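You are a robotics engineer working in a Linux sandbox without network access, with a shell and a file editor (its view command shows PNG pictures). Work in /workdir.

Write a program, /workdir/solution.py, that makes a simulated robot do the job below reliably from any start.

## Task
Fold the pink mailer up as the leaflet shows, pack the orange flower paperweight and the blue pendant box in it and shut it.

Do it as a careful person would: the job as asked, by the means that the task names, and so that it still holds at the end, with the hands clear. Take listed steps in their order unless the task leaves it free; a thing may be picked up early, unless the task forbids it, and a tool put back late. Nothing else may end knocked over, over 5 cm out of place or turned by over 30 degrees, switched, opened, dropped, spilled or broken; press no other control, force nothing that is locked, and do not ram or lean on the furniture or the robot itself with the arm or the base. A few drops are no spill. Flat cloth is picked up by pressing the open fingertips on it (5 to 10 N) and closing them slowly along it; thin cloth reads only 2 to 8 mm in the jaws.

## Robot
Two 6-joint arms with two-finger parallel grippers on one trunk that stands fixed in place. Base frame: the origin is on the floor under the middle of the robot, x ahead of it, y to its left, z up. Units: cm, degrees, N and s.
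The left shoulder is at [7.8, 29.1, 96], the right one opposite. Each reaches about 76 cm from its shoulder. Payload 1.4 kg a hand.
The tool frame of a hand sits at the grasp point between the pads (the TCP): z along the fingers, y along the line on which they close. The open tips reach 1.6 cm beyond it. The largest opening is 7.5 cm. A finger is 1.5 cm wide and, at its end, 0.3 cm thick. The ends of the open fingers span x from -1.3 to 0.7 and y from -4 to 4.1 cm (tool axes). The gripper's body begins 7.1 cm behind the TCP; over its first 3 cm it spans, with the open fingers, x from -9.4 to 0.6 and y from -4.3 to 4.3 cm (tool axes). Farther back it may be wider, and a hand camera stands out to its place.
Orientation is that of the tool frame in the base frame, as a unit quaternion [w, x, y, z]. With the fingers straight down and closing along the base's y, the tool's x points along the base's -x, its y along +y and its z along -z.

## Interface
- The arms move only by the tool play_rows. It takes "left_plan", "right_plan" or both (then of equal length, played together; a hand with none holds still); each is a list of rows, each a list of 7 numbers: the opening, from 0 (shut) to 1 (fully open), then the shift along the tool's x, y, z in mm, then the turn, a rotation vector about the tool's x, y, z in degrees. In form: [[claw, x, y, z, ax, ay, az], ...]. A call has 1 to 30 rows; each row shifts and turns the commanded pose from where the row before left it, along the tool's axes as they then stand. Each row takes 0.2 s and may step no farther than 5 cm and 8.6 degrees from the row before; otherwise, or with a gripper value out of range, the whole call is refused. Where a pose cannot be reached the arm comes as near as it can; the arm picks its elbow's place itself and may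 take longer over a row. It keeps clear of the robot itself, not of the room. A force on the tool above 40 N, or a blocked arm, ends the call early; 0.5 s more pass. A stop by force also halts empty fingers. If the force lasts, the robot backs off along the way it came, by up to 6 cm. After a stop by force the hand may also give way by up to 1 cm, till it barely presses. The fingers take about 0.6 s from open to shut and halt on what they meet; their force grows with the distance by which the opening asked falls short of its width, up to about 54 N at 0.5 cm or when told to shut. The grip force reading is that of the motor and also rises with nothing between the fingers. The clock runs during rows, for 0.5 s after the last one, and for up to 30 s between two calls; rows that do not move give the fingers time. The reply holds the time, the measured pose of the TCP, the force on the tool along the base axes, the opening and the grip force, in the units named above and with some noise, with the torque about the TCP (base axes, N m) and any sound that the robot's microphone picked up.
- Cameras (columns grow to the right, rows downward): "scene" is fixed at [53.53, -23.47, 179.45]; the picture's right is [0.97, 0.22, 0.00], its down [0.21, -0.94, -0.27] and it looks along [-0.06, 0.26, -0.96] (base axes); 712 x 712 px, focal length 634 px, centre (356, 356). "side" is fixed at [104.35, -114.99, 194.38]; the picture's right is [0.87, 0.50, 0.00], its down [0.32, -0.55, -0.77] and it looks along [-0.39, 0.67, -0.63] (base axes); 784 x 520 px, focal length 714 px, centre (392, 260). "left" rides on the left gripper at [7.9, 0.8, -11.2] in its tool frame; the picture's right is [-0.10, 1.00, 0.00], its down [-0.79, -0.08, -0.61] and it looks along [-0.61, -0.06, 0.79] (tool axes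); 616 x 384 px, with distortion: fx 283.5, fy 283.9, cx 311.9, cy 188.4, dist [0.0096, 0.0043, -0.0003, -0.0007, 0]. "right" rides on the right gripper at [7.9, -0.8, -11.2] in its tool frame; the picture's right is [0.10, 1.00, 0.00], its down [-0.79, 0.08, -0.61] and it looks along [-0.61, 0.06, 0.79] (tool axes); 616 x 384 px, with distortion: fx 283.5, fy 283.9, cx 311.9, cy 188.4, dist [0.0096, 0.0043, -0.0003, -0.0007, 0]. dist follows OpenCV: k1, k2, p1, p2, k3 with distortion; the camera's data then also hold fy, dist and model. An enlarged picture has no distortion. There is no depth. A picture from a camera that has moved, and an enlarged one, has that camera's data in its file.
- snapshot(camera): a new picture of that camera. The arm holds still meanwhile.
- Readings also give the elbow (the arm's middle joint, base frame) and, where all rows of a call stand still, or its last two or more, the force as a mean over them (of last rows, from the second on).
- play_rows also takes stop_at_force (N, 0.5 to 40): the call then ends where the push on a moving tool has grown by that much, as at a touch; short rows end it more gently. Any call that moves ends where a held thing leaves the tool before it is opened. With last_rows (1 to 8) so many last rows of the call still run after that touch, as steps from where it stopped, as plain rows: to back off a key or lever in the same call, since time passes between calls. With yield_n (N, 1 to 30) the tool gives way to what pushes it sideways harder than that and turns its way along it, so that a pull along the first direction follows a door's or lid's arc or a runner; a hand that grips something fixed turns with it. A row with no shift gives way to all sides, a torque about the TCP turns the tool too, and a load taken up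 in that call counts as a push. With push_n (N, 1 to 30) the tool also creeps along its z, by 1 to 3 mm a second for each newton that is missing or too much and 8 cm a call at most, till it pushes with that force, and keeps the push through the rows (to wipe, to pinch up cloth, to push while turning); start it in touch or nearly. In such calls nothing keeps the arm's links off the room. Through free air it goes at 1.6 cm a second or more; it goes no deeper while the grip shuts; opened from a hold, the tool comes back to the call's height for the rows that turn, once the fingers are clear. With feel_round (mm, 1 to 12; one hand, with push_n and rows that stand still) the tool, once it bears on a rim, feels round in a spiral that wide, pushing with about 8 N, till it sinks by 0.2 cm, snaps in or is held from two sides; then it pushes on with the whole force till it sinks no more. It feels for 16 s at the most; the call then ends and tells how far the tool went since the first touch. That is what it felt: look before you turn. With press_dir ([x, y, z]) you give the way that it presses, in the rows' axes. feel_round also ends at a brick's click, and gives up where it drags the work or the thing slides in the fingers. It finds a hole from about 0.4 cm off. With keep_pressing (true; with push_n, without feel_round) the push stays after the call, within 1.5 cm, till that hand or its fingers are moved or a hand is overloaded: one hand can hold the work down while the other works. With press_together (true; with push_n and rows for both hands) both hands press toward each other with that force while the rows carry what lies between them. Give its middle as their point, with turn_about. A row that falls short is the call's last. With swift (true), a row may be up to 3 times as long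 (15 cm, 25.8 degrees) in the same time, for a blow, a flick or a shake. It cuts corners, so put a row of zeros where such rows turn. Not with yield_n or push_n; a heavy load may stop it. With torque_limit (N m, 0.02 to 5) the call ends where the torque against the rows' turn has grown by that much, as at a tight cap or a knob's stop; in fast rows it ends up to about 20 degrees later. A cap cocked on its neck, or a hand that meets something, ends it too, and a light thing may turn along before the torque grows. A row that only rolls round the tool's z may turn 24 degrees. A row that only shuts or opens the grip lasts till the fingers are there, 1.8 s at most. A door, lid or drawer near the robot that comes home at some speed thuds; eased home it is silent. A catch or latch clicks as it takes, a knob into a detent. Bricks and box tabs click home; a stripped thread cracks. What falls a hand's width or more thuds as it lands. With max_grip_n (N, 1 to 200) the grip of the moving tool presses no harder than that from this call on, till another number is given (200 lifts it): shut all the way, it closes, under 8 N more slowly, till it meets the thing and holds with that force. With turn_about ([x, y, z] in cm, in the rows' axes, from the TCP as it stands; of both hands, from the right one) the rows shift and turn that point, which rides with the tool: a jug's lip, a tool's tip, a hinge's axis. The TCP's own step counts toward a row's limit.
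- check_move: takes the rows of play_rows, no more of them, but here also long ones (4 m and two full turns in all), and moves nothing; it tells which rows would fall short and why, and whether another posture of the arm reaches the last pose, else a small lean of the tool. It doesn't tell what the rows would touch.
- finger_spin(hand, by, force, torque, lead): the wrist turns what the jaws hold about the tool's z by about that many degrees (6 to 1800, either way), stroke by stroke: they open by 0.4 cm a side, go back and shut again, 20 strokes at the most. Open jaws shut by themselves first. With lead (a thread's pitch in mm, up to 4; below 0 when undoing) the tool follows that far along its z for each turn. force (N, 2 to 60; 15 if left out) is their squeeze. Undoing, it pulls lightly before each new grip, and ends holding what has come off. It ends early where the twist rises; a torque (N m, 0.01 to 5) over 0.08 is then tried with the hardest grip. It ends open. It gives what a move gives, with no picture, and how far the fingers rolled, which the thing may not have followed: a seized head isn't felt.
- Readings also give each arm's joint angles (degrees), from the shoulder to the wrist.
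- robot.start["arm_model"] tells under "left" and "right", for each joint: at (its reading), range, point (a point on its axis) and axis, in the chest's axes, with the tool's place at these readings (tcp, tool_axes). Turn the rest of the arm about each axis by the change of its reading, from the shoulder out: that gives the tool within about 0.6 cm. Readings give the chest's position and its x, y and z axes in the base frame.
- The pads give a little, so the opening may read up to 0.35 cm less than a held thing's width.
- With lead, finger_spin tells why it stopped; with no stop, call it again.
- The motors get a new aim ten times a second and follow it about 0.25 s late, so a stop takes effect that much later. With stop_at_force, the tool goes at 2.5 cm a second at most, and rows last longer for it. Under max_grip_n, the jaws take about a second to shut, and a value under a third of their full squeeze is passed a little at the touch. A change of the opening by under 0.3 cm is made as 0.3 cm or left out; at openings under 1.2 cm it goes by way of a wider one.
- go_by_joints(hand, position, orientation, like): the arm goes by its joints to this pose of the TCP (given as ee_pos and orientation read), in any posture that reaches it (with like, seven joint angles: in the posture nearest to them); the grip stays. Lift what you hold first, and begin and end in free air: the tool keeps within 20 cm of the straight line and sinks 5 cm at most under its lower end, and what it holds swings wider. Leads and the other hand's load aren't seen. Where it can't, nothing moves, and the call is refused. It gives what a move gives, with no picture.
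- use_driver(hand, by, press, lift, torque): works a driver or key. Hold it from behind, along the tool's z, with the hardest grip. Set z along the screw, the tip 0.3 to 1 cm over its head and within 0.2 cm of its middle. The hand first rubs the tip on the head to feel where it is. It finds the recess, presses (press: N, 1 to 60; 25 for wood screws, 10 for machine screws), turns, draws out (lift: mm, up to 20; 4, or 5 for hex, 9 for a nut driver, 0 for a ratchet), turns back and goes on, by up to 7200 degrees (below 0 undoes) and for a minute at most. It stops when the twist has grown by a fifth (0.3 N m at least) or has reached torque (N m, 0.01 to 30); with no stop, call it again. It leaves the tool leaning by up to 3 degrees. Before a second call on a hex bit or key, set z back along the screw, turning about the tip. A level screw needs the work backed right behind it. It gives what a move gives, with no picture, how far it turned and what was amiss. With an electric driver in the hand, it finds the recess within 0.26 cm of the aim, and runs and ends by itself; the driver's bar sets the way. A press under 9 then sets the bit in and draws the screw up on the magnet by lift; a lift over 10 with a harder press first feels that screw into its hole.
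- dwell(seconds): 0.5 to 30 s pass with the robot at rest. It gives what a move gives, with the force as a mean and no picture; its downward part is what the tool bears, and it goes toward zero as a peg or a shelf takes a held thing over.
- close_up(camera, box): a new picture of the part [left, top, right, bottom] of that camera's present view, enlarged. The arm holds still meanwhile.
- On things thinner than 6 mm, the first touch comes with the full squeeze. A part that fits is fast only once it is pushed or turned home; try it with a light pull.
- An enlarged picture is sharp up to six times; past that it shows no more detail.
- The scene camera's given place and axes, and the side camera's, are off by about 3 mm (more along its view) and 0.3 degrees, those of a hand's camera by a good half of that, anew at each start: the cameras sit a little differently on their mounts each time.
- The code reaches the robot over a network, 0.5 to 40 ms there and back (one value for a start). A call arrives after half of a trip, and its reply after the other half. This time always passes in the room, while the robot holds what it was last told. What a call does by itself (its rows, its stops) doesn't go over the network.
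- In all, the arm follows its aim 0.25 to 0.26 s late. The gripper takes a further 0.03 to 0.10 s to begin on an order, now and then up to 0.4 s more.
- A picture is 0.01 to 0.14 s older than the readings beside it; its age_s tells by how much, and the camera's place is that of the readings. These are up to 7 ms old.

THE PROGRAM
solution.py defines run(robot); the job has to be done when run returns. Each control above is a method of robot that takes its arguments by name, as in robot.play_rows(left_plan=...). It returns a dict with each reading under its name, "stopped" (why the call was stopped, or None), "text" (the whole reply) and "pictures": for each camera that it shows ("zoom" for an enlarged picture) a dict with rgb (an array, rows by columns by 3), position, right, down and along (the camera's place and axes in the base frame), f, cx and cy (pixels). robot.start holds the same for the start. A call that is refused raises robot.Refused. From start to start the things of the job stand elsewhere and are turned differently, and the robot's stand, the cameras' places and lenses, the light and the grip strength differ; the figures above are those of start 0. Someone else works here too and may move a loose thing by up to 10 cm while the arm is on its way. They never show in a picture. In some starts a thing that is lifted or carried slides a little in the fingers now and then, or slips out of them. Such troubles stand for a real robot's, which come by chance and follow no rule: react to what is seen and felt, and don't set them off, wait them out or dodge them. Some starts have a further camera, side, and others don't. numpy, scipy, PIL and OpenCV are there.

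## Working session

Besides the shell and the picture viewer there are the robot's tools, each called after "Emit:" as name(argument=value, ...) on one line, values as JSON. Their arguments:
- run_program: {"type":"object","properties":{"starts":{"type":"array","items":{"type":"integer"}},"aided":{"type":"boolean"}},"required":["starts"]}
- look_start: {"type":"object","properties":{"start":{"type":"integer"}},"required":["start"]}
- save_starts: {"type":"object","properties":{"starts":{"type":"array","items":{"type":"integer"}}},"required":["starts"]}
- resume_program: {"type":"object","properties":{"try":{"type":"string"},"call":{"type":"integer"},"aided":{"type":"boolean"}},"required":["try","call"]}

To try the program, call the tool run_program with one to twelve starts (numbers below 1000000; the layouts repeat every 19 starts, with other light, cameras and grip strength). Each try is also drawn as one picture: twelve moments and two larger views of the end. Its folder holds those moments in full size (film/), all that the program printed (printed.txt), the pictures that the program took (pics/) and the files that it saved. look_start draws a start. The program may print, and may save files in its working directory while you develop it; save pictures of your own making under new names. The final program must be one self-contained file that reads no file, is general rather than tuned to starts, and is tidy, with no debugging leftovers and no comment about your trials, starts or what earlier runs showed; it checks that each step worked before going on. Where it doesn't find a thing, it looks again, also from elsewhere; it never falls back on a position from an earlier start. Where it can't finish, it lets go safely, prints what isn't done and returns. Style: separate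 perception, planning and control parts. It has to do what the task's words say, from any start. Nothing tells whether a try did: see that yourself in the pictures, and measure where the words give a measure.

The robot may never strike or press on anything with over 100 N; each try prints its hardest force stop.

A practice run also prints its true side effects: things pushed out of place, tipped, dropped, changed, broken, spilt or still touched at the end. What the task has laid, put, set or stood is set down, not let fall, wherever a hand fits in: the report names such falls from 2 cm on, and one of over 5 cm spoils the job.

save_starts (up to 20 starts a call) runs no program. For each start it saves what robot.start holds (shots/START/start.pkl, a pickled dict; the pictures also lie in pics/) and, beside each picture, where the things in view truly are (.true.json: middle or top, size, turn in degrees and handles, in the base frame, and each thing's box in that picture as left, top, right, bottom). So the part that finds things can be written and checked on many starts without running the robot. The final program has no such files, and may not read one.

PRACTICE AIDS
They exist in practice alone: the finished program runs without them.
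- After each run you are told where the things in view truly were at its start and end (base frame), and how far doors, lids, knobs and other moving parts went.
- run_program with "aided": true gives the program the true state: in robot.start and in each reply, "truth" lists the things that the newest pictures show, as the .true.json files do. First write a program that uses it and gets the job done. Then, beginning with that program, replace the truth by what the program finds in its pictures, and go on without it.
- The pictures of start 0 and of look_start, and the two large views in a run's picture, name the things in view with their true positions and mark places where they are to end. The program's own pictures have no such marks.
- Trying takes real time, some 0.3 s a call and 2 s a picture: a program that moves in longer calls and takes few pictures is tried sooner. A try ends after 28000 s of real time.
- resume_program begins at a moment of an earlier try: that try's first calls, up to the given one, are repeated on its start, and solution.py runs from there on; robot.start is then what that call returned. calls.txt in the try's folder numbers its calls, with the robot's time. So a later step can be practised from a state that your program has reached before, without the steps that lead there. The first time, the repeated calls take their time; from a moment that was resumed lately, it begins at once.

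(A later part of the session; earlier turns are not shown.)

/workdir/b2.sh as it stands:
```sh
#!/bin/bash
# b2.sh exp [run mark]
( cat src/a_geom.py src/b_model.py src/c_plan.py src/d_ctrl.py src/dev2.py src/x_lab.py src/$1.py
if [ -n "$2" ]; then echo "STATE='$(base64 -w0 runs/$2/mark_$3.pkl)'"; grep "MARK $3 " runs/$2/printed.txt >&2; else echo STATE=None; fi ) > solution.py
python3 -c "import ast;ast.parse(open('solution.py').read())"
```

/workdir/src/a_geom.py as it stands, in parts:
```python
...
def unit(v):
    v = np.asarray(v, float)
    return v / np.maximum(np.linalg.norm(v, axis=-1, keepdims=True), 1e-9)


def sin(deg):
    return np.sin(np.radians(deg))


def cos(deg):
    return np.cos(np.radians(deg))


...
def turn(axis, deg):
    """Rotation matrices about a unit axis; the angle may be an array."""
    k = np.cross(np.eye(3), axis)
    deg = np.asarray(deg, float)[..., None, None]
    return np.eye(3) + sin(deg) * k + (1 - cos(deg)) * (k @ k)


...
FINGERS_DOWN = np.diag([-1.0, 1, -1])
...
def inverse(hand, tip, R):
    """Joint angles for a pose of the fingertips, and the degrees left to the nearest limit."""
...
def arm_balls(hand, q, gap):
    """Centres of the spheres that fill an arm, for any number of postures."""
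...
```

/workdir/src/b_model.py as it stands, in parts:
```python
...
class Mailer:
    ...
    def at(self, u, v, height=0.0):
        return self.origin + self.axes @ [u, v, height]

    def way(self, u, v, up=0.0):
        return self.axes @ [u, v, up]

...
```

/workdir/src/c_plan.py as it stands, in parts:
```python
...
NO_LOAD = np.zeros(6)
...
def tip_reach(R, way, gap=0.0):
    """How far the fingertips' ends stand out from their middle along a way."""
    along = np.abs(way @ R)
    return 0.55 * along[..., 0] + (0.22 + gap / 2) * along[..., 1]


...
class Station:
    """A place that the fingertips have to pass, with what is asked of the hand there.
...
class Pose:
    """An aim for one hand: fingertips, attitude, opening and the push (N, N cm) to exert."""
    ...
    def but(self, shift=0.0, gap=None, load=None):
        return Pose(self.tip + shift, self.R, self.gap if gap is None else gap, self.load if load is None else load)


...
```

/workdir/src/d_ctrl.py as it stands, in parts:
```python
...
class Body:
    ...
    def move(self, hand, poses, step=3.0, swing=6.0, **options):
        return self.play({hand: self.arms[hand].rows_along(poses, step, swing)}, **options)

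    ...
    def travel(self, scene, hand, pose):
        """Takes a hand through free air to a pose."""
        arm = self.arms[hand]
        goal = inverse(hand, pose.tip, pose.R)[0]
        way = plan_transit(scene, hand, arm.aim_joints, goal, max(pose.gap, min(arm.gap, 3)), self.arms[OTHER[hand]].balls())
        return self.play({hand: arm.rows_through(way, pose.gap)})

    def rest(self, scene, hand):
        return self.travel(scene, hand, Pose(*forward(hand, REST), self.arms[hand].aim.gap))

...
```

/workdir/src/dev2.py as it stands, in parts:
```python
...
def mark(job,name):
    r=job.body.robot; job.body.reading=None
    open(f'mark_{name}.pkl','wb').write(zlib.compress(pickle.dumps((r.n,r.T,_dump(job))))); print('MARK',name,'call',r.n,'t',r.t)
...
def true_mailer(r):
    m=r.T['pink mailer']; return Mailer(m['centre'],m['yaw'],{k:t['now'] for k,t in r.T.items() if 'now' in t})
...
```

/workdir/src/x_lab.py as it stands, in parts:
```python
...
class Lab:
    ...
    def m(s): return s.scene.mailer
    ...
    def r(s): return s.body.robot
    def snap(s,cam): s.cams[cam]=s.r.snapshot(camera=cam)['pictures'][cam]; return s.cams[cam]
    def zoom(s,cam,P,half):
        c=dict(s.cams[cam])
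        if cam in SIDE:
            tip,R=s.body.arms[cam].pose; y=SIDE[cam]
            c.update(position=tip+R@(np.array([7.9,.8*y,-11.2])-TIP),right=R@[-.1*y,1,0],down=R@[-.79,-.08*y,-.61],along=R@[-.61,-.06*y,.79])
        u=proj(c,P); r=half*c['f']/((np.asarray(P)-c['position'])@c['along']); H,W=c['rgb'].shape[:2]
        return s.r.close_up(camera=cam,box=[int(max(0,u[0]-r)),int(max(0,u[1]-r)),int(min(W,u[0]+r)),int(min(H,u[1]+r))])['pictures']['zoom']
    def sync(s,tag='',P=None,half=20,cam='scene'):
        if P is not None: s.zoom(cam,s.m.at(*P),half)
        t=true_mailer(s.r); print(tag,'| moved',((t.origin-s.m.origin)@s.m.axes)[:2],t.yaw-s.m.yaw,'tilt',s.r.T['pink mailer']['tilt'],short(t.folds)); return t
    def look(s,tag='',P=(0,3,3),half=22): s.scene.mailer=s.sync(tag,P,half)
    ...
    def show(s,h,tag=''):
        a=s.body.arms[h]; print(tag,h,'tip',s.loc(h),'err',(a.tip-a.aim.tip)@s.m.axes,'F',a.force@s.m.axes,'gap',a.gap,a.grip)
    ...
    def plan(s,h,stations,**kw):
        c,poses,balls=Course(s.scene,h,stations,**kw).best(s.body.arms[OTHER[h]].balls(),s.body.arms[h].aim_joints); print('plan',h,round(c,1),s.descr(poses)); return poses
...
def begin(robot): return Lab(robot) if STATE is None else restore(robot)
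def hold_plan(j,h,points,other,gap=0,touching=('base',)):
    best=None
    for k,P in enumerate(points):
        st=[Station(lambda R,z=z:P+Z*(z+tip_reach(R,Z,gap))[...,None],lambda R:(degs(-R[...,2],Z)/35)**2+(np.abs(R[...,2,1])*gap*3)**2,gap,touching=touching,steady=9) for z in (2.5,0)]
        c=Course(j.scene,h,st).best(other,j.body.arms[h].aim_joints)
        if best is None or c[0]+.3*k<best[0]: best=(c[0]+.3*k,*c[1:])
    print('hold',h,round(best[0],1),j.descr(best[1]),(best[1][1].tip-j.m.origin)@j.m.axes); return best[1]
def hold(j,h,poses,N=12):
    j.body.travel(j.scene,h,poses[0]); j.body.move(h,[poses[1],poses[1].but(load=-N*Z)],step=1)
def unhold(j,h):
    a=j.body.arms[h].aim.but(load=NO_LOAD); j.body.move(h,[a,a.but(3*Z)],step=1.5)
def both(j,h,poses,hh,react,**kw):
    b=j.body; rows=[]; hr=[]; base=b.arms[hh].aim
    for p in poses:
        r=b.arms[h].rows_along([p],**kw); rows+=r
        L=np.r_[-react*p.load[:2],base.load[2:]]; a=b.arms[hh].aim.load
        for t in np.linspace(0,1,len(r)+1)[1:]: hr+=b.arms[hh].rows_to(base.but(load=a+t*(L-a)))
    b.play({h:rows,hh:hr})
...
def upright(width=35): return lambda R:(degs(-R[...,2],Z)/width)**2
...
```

View /workdir/pics/m.png

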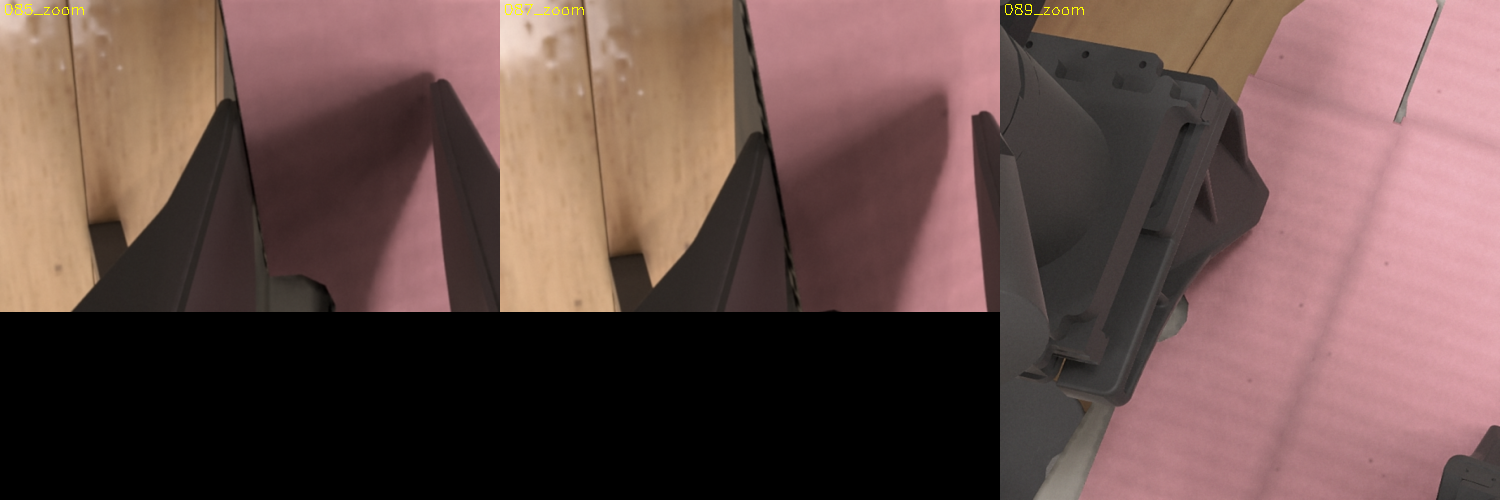

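```bash
cd /workdir
cat > src/e12.py <<'E'
def lift(j,h,hh,panel,H,d,r,tilt,mode,F,amax=14,da=3.5,down=4,pic=False,side=0,slide=3):
    b=j.body; H=j.m.at(*H); d=j.m.way(*d); ax=np.cross(d,Z); gap=4 if mode=='pad' else 0; arm=b.arms[h]
    A=np.array([turn(d,side)@turn(ax,-tilt)@np.c_[x,np.cross(-Z,x),-Z] for x in [ax,-ax]]); q,sp=inverse(h,H+d*r,A); R=A[sp.argmax()]
    n=R[:,1]*np.sign(R[:,1]@d); o=-n*gap/2 if gap else n*.25
    lift0=(.25 if gap else .5)*sin(tilt)+.55*abs(sin(side))
    P=lambda x,z,L=NO_LOAD:Pose(H+d*x+Z*(z+lift0)+o,R,gap,L); log=[]
    def note(): e=arm.tip-P(r,0).tip; log.append(f'({e@d:.2f},{e[2]:.2f})')
    b.travel(j.scene,h,P(r+1.3,2)); b.move(h,[P(r+1.2,.3),P(r+1.2,0,-down*Z)],step=.6); note()
    b.move(h,[P(r+1,0,-down*Z-slide*d),P(r,0,-down*Z-slide*d)],step=.4); note(); both(j,h,[P(r,0,-F*d-down*Z)],hh,1); note()
    if pic: j.zoom(h,H+d*r,2)
    z0=(arm.tip-P(r,0).tip)[2]
    both(j,h,[P(r*cos(a),z0+r*sin(a),-F*(d*cos(a)+Z*sin(a))+Z) for a in np.arange(da,amax+.1,da)],hh,1); note()
    if pic: j.zoom(h,H+d*r,2)
    ang=j.r.T[panel]['now']; both(j,h,[P(r+.2,.6),P(r+1,1)],hh,1); j.zoom('scene',H+d*3,8); t=true_mailer(j.r)
    print(f'{mode} t{tilt} s{side} F{F} d{down} -> {ang} rest {t.folds[panel]};',*log,((t.origin-j.m.origin)@j.m.axes)[:2],t.yaw-j.m.yaw); j.scene.mailer=t
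def run(robot):
    j=begin(robot); b=j.body; j.snap('scene'); j.snap('left'); m=j.m; h='left'; arm=b.arms[h]
    R=j.plan(h,[Station(m.at(0,0,.4),upright(15))])[0].R; P=Pose(m.at(0,0,.3)+Z*tip_reach(R,Z),R,0); b.travel(j.scene,h,P.but(2*Z))
    b.move(h,[P,P.but(load=-5*Z)],step=.6); j.zoom('scene',m.at(0,-7),8); j.show(h); j.sync()
    for k in(1,2,3):
        b.move(h,[P.but(m.way(1,1.2)*k,load=-5*Z+2*unit(m.way(1,1.2)))],step=.6); j.show(h); j.sync()
    unhold(j,h); b.rest(j.scene,h); j.look('dragged'); mark(j,'flat'); m=j.m
    ob=arm_balls('left',np.array([inverse('left',m.at(-3,-10.4,1),turn(m.way(1,0),t)@m.axes@turn(Z,a)@FINGERS_DOWN)[0] for t in (5,30) for a in (90,)]),3)
    hold(j,'right',hold_plan(j,'right',[m.at(-2,2,.3),m.at(0,2,.3)],ob),18); j.zoom('scene',m.at(0,-7),8)
    for k,(mode,tilt,F,down,side) in enumerate((('pad',20,7,4,0),('pad',20,5,4,0),('pad',10,7,4,0),('pad',30,7,4,0),('pad',40,7,4,0),('pad',20,9,6,0),('pad',20,7,4,15),('shut',5,7,4,0),('shut',12,7,4,0),('shut',20,7,4,0),('shut',12,7,4,15),('pad',20,7,4,0))):
        lift(j,'left','right','front wall',(-3,-5.15),(0,-1),5.22,tilt,mode,F,down=down,pic=k in(0,8),side=side)
E
./b2.sh e12 017_start9 cal
```

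```text
MARK cal call 30 t 0
```

Emit:
resume_program(try="017_start9", call=30, aided=true)

```text
start 9: the program ran to its end; ended at 155 s after 102 calls; force stops 0; side effects: pm box is still touched; picture: runs/021_start9/film.png
truly, at the start (base frame, cm): pink mailer middle [41.8, 21.4, 74.1], turned -86.0 degrees; orange flower paperweight middle [52.8, -17.4, 76.2], turned -56.0 degrees; pink mailer inside top [42.2, 21.4, 74.3], turned -86.0 degrees; blue pendant box middle [61.5, -11.5, 76.1], turned -51.0 degrees; pink mailer front wall middle [34.1, 20.8, 74.1], turned to 0.0 degrees (shut 90.0, open 0.0); pink mailer left front ear middle [33.4, 31.5, 74.1], turned to -0.0 degrees (shut 90.0, open 0.0); pink mailer right front ear middle [35.0, 10.1, 74.1], turned to -0.0 degrees (shut 90.0, open 0.0); pink mailer left outer wall middle [41.0, 32.8, 74.1], turned to -0.0 degrees (shut 90.0, open 0.0); pink mailer right outer wall middle [42.7, 9.9, 74.1], turned to -0.0 degrees (shut 90.0, open 0.0); pink mailer left wall top middle [40.8, 35.8, 74.1], turned to -0.0 degrees (shut 90.0, open 0.0); pink mailer back wall middle [49.6, 21.9, 74.1], turned to -0.0 degrees (shut 90.0, open 0.0); pink mailer left inner wall middle [40.6, 38.7, 74.1], turned to -0.0 degrees (shut 90.0, open 0.0); pink mailer right wall top middle [42.9, 6.9, 74.1], turned to -0.0 degrees (shut 90.0, open 0.0); pink mailer left back ear middle [48.7, 32.6, 74.1], turned to 0.0 degrees (shut 90.0, open 0.0); pink mailer right back ear middle [50.3, 11.2, 74.1], turned to 0.0 degrees (shut 90.0, open 0.0); pink mailer right inner wall middle [43.1, 4.0, 74.1], turned to -0.0 degrees (shut 90.0, open 0.0)
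truly, at the end (base frame, cm): pink mailer middle [44.1, 13.9, 74.1], turned -80.0 degrees; orange flower paperweight middle [52.8, -17.4, 76.2], turned -56.0 degrees; pink mailer inside top [44.5, 14.0, 74.3], turned -80.0 degrees; blue pendant box middle [61.5, -11.5, 76.1], turned -51.0 degrees; pink mailer front wall middle [36.4, 12.6, 74.2], turned to 0.8 degrees (shut 90.0, open 0.0); pink mailer back wall middle [51.8, 15.2, 74.2], turned to 0.0 degrees (shut 90.0, open 0.0); pink mailer left front ear middle [34.7, 23.2, 74.2], turned to 0.1 degrees (shut 90.0, open 0.0); pink mailer right outer wall middle [46.0, 2.6, 74.2], turned to 0.1 degrees (shut 90.0, open 0.0); pink mailer right back ear middle [53.5, 4.6, 74.2], turned to 0.0 degrees (shut 90.0, open 0.0); pink mailer left outer wall middle [42.2, 25.2, 74.2], turned to 0.1 degrees (shut 90.0, open 0.0); pink mailer right front ear middle [38.3, 2.1, 74.2], turned to 0.0 degrees (shut 90.0, open 0.0); pink mailer right wall top middle [46.5, -0.4, 74.2], turned to -0.0 degrees (shut 90.0, open 0.0); pink mailer left back ear middle [49.8, 25.8, 74.2], turned to 0.1 degrees (shut 90.0, open 0.0); pink mailer lid middle [59.3, 16.5, 74.2], turned to -0.0 degrees (shut 90.0, open 0.0); pink mailer left wall top middle [41.7, 28.2, 74.2], turned to 0.0 degrees (shut 90.0, open 0.0); pink mailer right inner wall middle [47.0, -3.2, 74.2], turned to -0.0 degrees (shut 90.0, open 0.0)
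truly, parts that move: pink mailer front wall turns from 90 (shut) to 0 (open) degrees: 0 at the start, 0 to 7.7 on the way, 0.8 at the end; pink mailer left front ear turns from 90 (shut) to 0 (open) degrees: -0 at the start, -0 to 0.1 on the way, 0.1 at the end; pink mailer right front ear turns from 90 (shut) to 0 (open) degrees: -0 at the start, -0 to -0 on the way, 0 at the end; pink mailer left outer wall turns from 90 (shut) to 0 (open) degrees: -0 at the start, -0 to 0.1 on the way, 0.1 at the end; pink mailer right outer wall turns from 90 (shut) to 0 (open) degrees: -0 at the start, -0 to 0.1 on the way, 0.1 at the end; pink mailer left wall top turns from 90 (shut) to 0 (open) degrees: -0 at the start, -0 to -0 on the way, 0 at the end; pink mailer back wall turns from 90 (shut) to 0 (open) degrees: -0 at the start, -0 to -0 on the way, 0 at the end; pink mailer left inner wall turns from 90 (shut) to 0 (open) degrees: -0 at the start, -0 to -0 on the way, -0 at the end
plan left 49.1 0@0/x180
 left tip [-0.31 -0.3   0.17] err [-0.31 -0.3  -0.13] F [0.06 0.4  6.  ] gap 0.0 38.7
 | moved [0. 0.] 0.0 tilt 0 
 left tip [0.88 1.09 0.21] err [-0.12 -0.11 -0.09] F [-6.08 -5.91  5.8 ] gap 0.0 38.7
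 | moved [0.75 1.01] 1.0 tilt 0 
 left tip [2.08 2.66 0.18] err [ 0.08  0.26 -0.12] F [-4.44 -7.15  5.1 ] gap 0.0 38.6
 | moved [1.73 2.28] 2.0 tilt 0 
 left tip [3.05 3.85 0.18] err [ 0.05  0.25 -0.12] F [-6.56 -7.16  5.1 ] gap 0.0 38.5
 | moved [2.48 3.29] 2.0 tilt 0 
dragged | moved [2.48 3.29] 2.0 tilt 0 
MARK flat call 41 t 0
hold right 7.0 48@-13/x-94 48@-13/x-94 [0.   2.   0.55]
pad t20 s0 F7 d4 -> 0.0 rest 0.0; (1.67,-0.05) (1.34,-0.10) (1.20,-0.06) (-3.64,2.75) [0. 0.] 0.0
pad t20 s0 F5 d4 -> -0.0 rest -0.0; (1.61,-0.04) (1.30,-0.06) (1.26,-0.05) (-2.32,2.08) [0. 0.] 0.0
pad t10 s0 F7 d4 -> 4.1 rest 1.1; (1.72,-0.09) (1.47,-0.14) (1.32,-0.08) (-0.18,0.62) [0.02 0.1 ] 0.0
pad t30 s0 F7 d4 -> 0.9 rest 0.9; (1.71,-0.03) (1.34,-0.04) (1.24,0.01) (-2.62,2.88) [0. 0.] 0.0
pad t40 s0 F7 d4 -> -0.0 rest -0.0; (1.77,-0.09) (1.45,-0.07) (1.37,-0.02) (-1.95,2.48) [0.02 0.1 ] 0.0
pad t20 s0 F9 d6 -> 4.1 rest 1.1; (1.67,-0.11) (1.39,-0.13) (1.19,-0.03) (-0.13,0.65) [0. 0.] 0.0
pad t20 s15 F7 d4 -> 1.1 rest 1.1; (1.96,0.00) (1.68,-0.05) (1.55,-0.03) (-4.22,3.48) [0. 0.] 0.0
shut t5 s0 F7 d4 -> 6.3 rest 1.0; (1.73,-0.08) (1.48,-0.03) (-0.07,0.01) (-0.19,0.66) [ 0.1  -0.02] 0.0
shut t12 s0 F7 d4 -> 7.7 rest 0.6; (1.70,-0.05) (1.41,-0.04) (1.28,0.02) (-0.23,0.85) [0.02 0.1 ] 0.0
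shut t20 s0 F7 d4 -> 0.9 rest 0.9; (1.80,-0.05) (1.56,-0.02) (-0.00,0.04) (-3.04,2.81) [0. 0.] 0.0
shut t12 s15 F7 d4 -> 0.9 rest 0.9; (1.88,0.00) (1.61,0.00) (1.48,0.06) (-4.71,3.41) [0. 0.] 0.0
pad t20 s0 F7 d4 -> 6.6 rest 0.8; (1.69,-0.05) (1.45,-0.08) (0.50,0.02) (-0.15,0.80) [0. 0.] 0.0
```

```bash
cd /workdir && cut -c1-200 runs/021_start9/printed.txt | head -16; ls runs/021_start9/pics | grep png | tr '\n' ' '
```

```text
plan left 49.1 0@0/x180
 left tip [-0.31 -0.3   0.17] err [-0.31 -0.3  -0.13] F [0.06 0.4  6.  ] gap 0.0 38.7
 | moved [0. 0.] 0.0 tilt 0 
 left tip [0.88 1.09 0.21] err [-0.12 -0.11 -0.09] F [-6.08 -5.91  5.8 ] gap 0.0 38.7
 | moved [0.75 1.01] 1.0 tilt 0 
 left tip [2.08 2.66 0.18] err [ 0.08  0.26 -0.12] F [-4.44 -7.15  5.1 ] gap 0.0 38.6
 | moved [1.73 2.28] 2.0 tilt 0 
 left tip [3.05 3.85 0.18] err [ 0.05  0.25 -0.12] F [-6.56 -7.16  5.1 ] gap 0.0 38.5
 | moved [2.48 3.29] 2.0 tilt 0 
dragged | moved [2.48 3.29] 2.0 tilt 0 
MARK flat call 41 t 0
hold right 7.0 48@-13/x-94 48@-13/x-94 [0.   2.   0.55]
pad t20 s0 F7 d4 -> 0.0 rest 0.0; (1.67,-0.05) (1.34,-0.10) (1.20,-0.06) (-3.64,2.75) [0. 0.] 0.0
pad t20 s0 F5 d4 -> -0.0 rest -0.0; (1.61,-0.04) (1.30,-0.06) (1.26,-0.05) (-2.32,2.08) [0. 0.] 0.0
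pad t10 s0 F7 d4 -> 4.1 rest 1.1; (1.72,-0.09) (1.47,-0.14) (1.32,-0.08) (-0.18,0.62) [0.02 0.1 ] 0.0
pad t30 s0 F7 d4 -> 0.9 rest 0.9; (1.71,-0.03) (1.34,-0.04) (1.24,0.01) (-2.62,2.88) [0. 0.] 0.0
039_zoom.png 040_scene.png 041_left.png 045_zoom.png 052_zoom.png 056_zoom.png 062_zoom.png 064_zoom.png 066_zoom.png 074_zoom.png 083_zoom.png 091_zoom.png 099_zoom.png 108_zoom.png 116_zoom.png 124_zoom.png 129_zoom.png 132_zoom.png 134_zoom.png 142_zoom.png 150_zoom.png 158_zoom.png 
```

```bash
cd /workdir
cat > src/e12.py <<'E'
def lift(j,h,hh,panel,H,d,r,tilt,mode,F,dz,amax=14,da=3.5,pic=False,side=0,flip=0):
    b=j.body; H=j.m.at(*H); d=j.m.way(*d); ax=np.cross(d,Z); gap=4 if mode=='pad' else 0; arm=b.arms[h]
    A=np.array([turn(d,side)@turn(ax,-tilt)@np.c_[x,np.cross(-Z,x),-Z] for x in [ax,-ax]]); q,sp=inverse(h,H+d*r,A); R=A[sp.argmax()^flip]
    n=R[:,1]*np.sign(R[:,1]@d); o=-n*gap/2 if gap else n*.25
    lift0=(.25 if gap else .5)*sin(tilt)+.55*abs(sin(side))
    P=lambda x,z,L=NO_LOAD:Pose(H+d*x+Z*(z+lift0)+o,R,gap,L); log=[]
    def note(): e=arm.tip-P(r,0).tip; log.append(f'({e@d:.2f},{e[2]:.2f})')
    b.travel(j.scene,h,P(r+1.3,2)); b.move(h,[P(r+1.2,.3),P(r+1.2,-.7)],step=.5); note(); z0=(arm.tip-P(r,0).tip)[2]
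    b.move(h,[P(r+1.2,z0+dz),P(r+.3,z0+dz)],step=.3); note(); b.move(h,[P(r-.6,z0+dz)],step=.3); note(); both(j,h,[P(r,z0,-F*d-1.5*Z)],hh,1); note()
    if pic: j.zoom(h,H+d*r,2)
    both(j,h,[P(r*cos(a),z0+r*sin(a),-F*(d*cos(a)+Z*sin(a))+Z*min(2,a/4)) for a in np.arange(da,amax+.1,da)],hh,1); note()
    if pic: j.zoom(h,H+d*r,2)
    ang=j.r.T[panel]['now']; both(j,h,[P(r+.2,.6),P(r+1,1)],hh,1); j.zoom('scene',H+d*3,8); t=true_mailer(j.r)
    print(f'{mode} t{tilt} s{side} F{F} dz{dz} -> {ang} rest {t.folds[panel]};',*log,((t.origin-j.m.origin)@j.m.axes)[:2],t.yaw-j.m.yaw); j.scene.mailer=t
def run(robot):
    j=begin(robot); b=j.body; j.snap('scene'); j.snap('left'); m=j.m; h='left'; arm=b.arms[h]
    ob=arm_balls('left',np.array([inverse('left',m.at(-3,-10.4,1),turn(m.way(1,0),t)@m.axes@turn(Z,a)@FINGERS_DOWN)[0] for t in (5,30) for a in (90,)]),3)
    hold(j,'right',hold_plan(j,'right',[m.at(-2,2,.3),m.at(0,2,.3)],ob),18); j.zoom('scene',m.at(0,-7),8)
    for k,(mode,tilt,F,dz,side) in enumerate((('shut',8,7,0,0),('shut',8,7,-.2,0),('shut',8,7,-.4,0),('pad',15,7,0,0),('pad',15,7,-.2,0),('pad',15,7,-.4,0),('shut',0,7,-.2,0),('shut',16,7,-.2,0),('shut',8,7,-.2,15),('shut',8,7,-.2,-15),('pad',30,7,-.2,0),('pad',15,7,-.2,-15))):
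        lift(j,'left','right','front wall',(-3,-5.15),(0,-1),5.22,tilt,mode,F,dz,pic=k in(4,),side=side,amax=12,da=3)
E
./b2.sh e12 021_start9 flat
```

```text
MARK flat call 41 t 0
```

Emit:
resume_program(try="021_start9", call=41, aided=true)

```text
start 9: the program ran to its end; ended at 173 s after 103 calls; force stops 0; side effects: pm box is still touched; picture: runs/022_start9/film.png
truly, at the start (base frame, cm): pink mailer middle [41.8, 21.4, 74.1], turned -86.0 degrees; orange flower paperweight middle [52.8, -17.4, 76.2], turned -56.0 degrees; pink mailer inside top [42.2, 21.4, 74.3], turned -86.0 degrees; blue pendant box middle [61.5, -11.5, 76.1], turned -51.0 degrees; pink mailer front wall middle [34.1, 20.8, 74.1], turned to 0.0 degrees (shut 90.0, open 0.0); pink mailer left front ear middle [33.4, 31.5, 74.1], turned to -0.0 degrees (shut 90.0, open 0.0); pink mailer right front ear middle [35.0, 10.1, 74.1], turned to -0.0 degrees (shut 90.0, open 0.0); pink mailer left outer wall middle [41.0, 32.8, 74.1], turned to -0.0 degrees (shut 90.0, open 0.0); pink mailer right outer wall middle [42.7, 9.9, 74.1], turned to -0.0 degrees (shut 90.0, open 0.0); pink mailer left wall top middle [40.8, 35.8, 74.1], turned to -0.0 degrees (shut 90.0, open 0.0); pink mailer back wall middle [49.6, 21.9, 74.1], turned to -0.0 degrees (shut 90.0, open 0.0); pink mailer left inner wall middle [40.6, 38.7, 74.1], turned to -0.0 degrees (shut 90.0, open 0.0); pink mailer right wall top middle [42.9, 6.9, 74.1], turned to -0.0 degrees (shut 90.0, open 0.0); pink mailer left back ear middle [48.7, 32.6, 74.1], turned to 0.0 degrees (shut 90.0, open 0.0); pink mailer right back ear middle [50.3, 11.2, 74.1], turned to 0.0 degrees (shut 90.0, open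 0.0); pink mailer right inner wall middle [43.1, 4.0, 74.1], turned to -0.0 degrees (shut 90.0, open 0.0)
truly, at the end (base frame, cm): pink mailer middle [43.9, 14.6, 74.6], turned -80.0 degrees; orange flower paperweight middle [52.8, -17.4, 76.2], turned -56.0 degrees; pink mailer inside top [44.3, 14.7, 74.7], turned -80.0 degrees; blue pendant box middle [61.5, -11.5, 76.1], turned -51.0 degrees; pink mailer front wall middle [36.3, 13.3, 74.9], turned to -0.0 degrees (shut 90.0, open 0.0); pink mailer back wall middle [51.6, 15.9, 74.3], turned to 1.3 degrees (shut 90.0, open 0.0); pink mailer left front ear middle [34.6, 23.9, 75.1], turned to 0.0 degrees (shut 90.0, open 0.0); pink mailer right outer wall middle [45.8, 3.3, 74.4], turned to 0.4 degrees (shut 90.0, open 0.0); pink mailer right back ear middle [53.3, 5.3, 74.2], turned to 0.7 degrees (shut 90.0, open 0.0); pink mailer left outer wall middle [42.0, 25.9, 74.8], turned to -0.0 degrees (shut 90.0, open 0.0); pink mailer right front ear middle [38.2, 2.8, 74.7], turned to 0.0 degrees (shut 90.0, open 0.0); pink mailer right wall top middle [46.3, 0.3, 74.4], turned to 0.0 degrees (shut 90.0, open 0.0); pink mailer left back ear middle [49.7, 26.4, 74.5], turned to 0.0 degrees (shut 90.0, open 0.0); pink mailer lid middle [59.2, 17.2, 74.3], turned to 0.9 degrees (shut 90.0, open 0.0); pink mailer left wall top middle [41.5, 28.9, 74.8], turned to -0.0 degrees (shut 90.0, open 0.0); pink mailer right inner wall middle [46.8, -2.5, 74.4], turned to -0.0 degrees (shut 90.0, open 0.0)
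truly, parts that move: pink mailer front wall turns from 90 (shut) to 0 (open) degrees: 0 at the start, 0 to 6.5 on the way, -0 at the end; pink mailer left front ear turns from 90 (shut) to 0 (open) degrees: -0 at the start, -0 to -0 on the way, 0 at the end; pink mailer right front ear turns from 90 (shut) to 0 (open) degrees: -0 at the start, -0 to -0 on the way, 0 at the end; pink mailer left outer wall turns from 90 (shut) to 0 (open) degrees: -0 at the start, -0 to 0.1 on the way, -0 at the end; pink mailer right outer wall turns from 90 (shut) to 0 (open) degrees: -0 at the start, -0 to 0.4 on the way, 0.4 at the end; pink mailer left wall top turns from 90 (shut) to 0 (open) degrees: -0 at the start, -0 to -0 on the way, -0 at the end; pink mailer back wall turns from 90 (shut) to 0 (open) degrees: -0 at the start, -0 to 3.2 on the way, 1.3 at the end; pink mailer left inner wall turns from 90 (shut) to 0 (open) degrees: -0 at the start, -0 to -0 on the way, -0 at the end
t t8 s0 F7 dz0 -> 5.3 rest 0.9; (1.47,-0.05) (0.79,0.02) (0.66,-0.02) (-0.09,0.12) (-0.16,0.70) [0. 0.] 0.0
shut t8 s0 F7 dz-0.2 -> 5.4 rest 1.3; (1.41,-0.05) (1.29,-0.00) (1.24,-0.05) (-0.09,0.13) (-0.18,0.65) [0.02 0.1 ] 0.0
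shut t8 s0 F7 dz-0.4 -> 6.5 rest 0.4; (1.48,-0.05) (1.36,-0.03) (1.29,-0.05) (-0.03,0.10) (-0.19,0.73) [0. 0.] 0.0
pad t15 s0 F7 dz0 -> 5.7 rest 0.9; (1.40,-0.02) (0.39,0.03) (0.35,-0.04) (-0.03,0.16) (-0.11,0.74) [0. 0.] 0.0
pad t15 s0 F7 dz-0.2 -> 4.5 rest 1.1; (1.32,-0.03) (1.17,-0.03) (1.08,-0.13) (-0.09,0.13) (-0.14,0.62) [0. 0.] 0.0
pad t15 s0 F7 dz-0.4 -> 4.5 rest 0.8; (1.37,-0.05) (1.27,-0.08) (1.17,-0.15) (-0.08,0.15) (-0.17,0.62) [0.02 0.1 ] 0.0
shut t0 s0 F7 dz-0.2 -> 5.3 rest 1.0; (1.32,-0.06) (1.24,-0.03) (1.15,-0.02) (0.01,0.04) (-0.09,0.59) [0. 0.] 0.0
shut t16 s0 F7 dz-0.2 -> 1.1 rest 1.1; (1.40,-0.05) (1.31,-0.00) (1.25,-0.05) (-0.00,0.17) (-2.49,1.86) [0. 0.] 0.0
shut t8 s15 F7 dz-0.2 -> 0.5 rest 0.5; (1.53,-0.01) (1.43,0.04) (1.34,0.03) (1.19,0.12) (-4.88,3.28) [0. 0.] 0.0
TEXT 125 ['left hand out of reach, approached as far as the arm can: row 2 (row 2: the arm would meet the other arm; short by 0.9 cm and 2.0 degrees)', 'right hand out of reach, approached as far as the arm can: row 2 (row 2: the arm would meet the other arm; short by 1.8 cm and 4.0 degrees)', 'stopped in row 2 (left hand): the arm was blocked (hand on something outside); the commanded pose is now the measured one']
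TEXT 126 ['stopped in row 2 (left hand): the arm was blocked (hand on something outside); the commanded pose is now the measured one']
shut t8 s-15 F7 dz-0.2 -> 0.4 rest 0.4; (1.18,-0.09) (0.82,-0.04) (0.18,-0.03) (0.27,0.03) (0.31,0.04) [-0.08  0.12] 0.0
pad t30 s0 F7 dz-0.2 -> 1.7 rest 1.3; (1.42,0.00) (1.28,-0.01) (1.16,-0.04) (0.42,0.21) (0.09,0.74) [-0.54 -0.21] 0.0
TEXT 141 ['stopped in row 2 (left hand): the arm was blocked (hand on something outside); the commanded pose is now the measured one']
TEXT 142 ['left hand out of reach, approached as far as the arm can: row 2 (row 2: the arm would meet the other arm; short by 1.1 cm and 3.0 degrees)', 'right hand out of reach, approached as far as the arm can: row 2 (row 2: the arm would meet the other arm; short by 1.8 cm and 4.0 degrees)', 'stopped in row 2 (left hand): the arm was blocked (hand on something outside); the commanded pose is now the measured one']
pad t15 s-15 F7 dz-0.2 -> -0.0 rest -0.0; (1.42,-0.05) (0.71,-0.02) (0.04,-0.05) (0.06,0.00) (0.06,0.01) [0.02 0.1 ] 0.0
```

```bash
cd /workdir && ls -la . src tools && cat b2.sh && wc -l src/*.py
```

```text
.:
total 92
drwxr-xr-x  8 agent agent  4096 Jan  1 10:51 .
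drwxr-xr-x 22 root  root   4096 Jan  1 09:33 ..
-rwxr-xr-x  1 agent agent   276 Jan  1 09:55 b1.sh
-rwxr-xr-x  1 agent agent   348 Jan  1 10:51 b2.sh
drwxr-xr-x  2 agent agent  4096 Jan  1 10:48 pics
drwxr-xr-x 24 agent agent  4096 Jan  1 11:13 runs
drwxr-xr-x 21 agent agent  4096 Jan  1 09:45 shots
-rw-r--r--  1 agent agent 45306 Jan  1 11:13 solution.py
drwxr-xr-x  2 agent agent  4096 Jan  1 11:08 src
drwxr-xr-x  3 agent agent  4096 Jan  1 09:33 start0
drwxr-xr-x  2 agent agent  4096 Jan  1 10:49 tools

src:
total 128
drwxr-xr-x 2 agent agent  4096 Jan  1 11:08 .
drwxr-xr-x 8 agent agent  4096 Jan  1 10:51 ..
-rw-r--r-- 1 agent agent  6618 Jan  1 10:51 a_geom.py
-rw-r--r-- 1 agent agent  3949 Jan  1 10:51 b_model.py
-rw-r--r-- 1 agent agent  7951 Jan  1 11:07 c_plan.py
-rw-r--r-- 1 agent agent  6149 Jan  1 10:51 d_ctrl.py
-rw-r--r-- 1 agent agent   801 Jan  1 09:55 dev1.py
-rw-r--r-- 1 agent agent  2353 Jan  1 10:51 dev2.py
-rw-r--r-- 1 agent agent  1510 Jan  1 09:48 e1.py
-rw-r--r-- 1 agent agent  2175 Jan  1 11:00 e10.py
-rw-r--r-- 1 agent agent   870 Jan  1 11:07 e11.py
-rw-r--r-- 1 agent agent  2076 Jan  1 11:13 e12.py
-rw-r--r-- 1 agent agent  1360 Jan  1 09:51 e2.py
-rw-r--r-- 1 agent agent  1104 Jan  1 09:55 e3.py
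-rw-r--r-- 1 agent agent  1665 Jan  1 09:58 e4.py
-rw-r--r-- 1 agent agent  1513 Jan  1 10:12 e5.py
-rw-r--r-- 1 agent agent   942 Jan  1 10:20 e6.py
-rw-r--r-- 1 agent agent   432 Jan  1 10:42 e7.py
-rw-r--r-- 1 agent agent  1599 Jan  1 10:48 e8.py
-rw-r--r-- 1 agent agent   395 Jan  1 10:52 e9.py
-rw-r--r-- 1 agent agent  7457 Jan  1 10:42 extra1.py
-rw-r--r-- 1 agent agent  1323 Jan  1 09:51 kin0.py
-rw-r--r-- 1 agent agent  2533 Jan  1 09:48 lib0.py
-rw-r--r-- 1 agent agent  7034 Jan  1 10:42 lib1.py
-rw-r--r-- 1 agent agent 11853 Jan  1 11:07 x_lab.py

tools:
total 44
drwxr-xr-x 2 agent agent 4096 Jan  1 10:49 .
drwxr-xr-x 8 agent agent 4096 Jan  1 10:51 ..
-rw-r--r-- 1 agent agent 1663 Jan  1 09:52 a1.py
-rw-r--r-- 1 agent agent  729 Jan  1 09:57 a2.py
-rw-r--r-- 1 agent agent  564 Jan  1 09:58 a3.py
-rw-r--r-- 1 agent agent  662 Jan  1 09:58 a4.py
-rw-r--r-- 1 agent agent 1193 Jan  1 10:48 b1.py
-rw-r--r-- 1 agent agent  801 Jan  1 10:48 b2.py
-rw-r--r-- 1 agent agent  838 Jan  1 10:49 b3.py
-rw-r--r-- 1 agent agent  619 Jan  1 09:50 mont.py
-rw-r--r-- 1 agent agent  818 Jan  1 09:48 topdown.py
#!/bin/bash
# b2.sh exp [run mark]
( cat src/a_geom.py src/b_model.py src/c_plan.py src/d_ctrl.py src/dev2.py src/x_lab.py src/$1.py
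if [ -n "$2" ]; then echo "STATE='$(base64 -w0 runs/$2/mark_$3.pkl)'"; grep "MARK $3 " runs/$2/printed.txt >&2; else echo STATE=None; fi ) > solution.py
python3 -c "import ast;ast.parse(open('solution.py').read())"
  160 src/a_geom.py
   86 src/b_model.py
  173 src/c_plan.py
  144 src/d_ctrl.py
   15 src/dev1.py
   44 src/dev2.py
   30 src/e1.py
   23 src/e10.py
    9 src/e11.py
   20 src/e12.py
   25 src/e2.py
   18 src/e3.py
   25 src/e4.py
   24 src/e5.py
   16 src/e6.py
    8 src/e7.py
   26 src/e8.py
    6 src/e9.py
  108 src/extra1.py
   26 src/kin0.py
   46 src/lib0.py
  117 src/lib1.py
  161 src/x_lab.py
 1310 total
```

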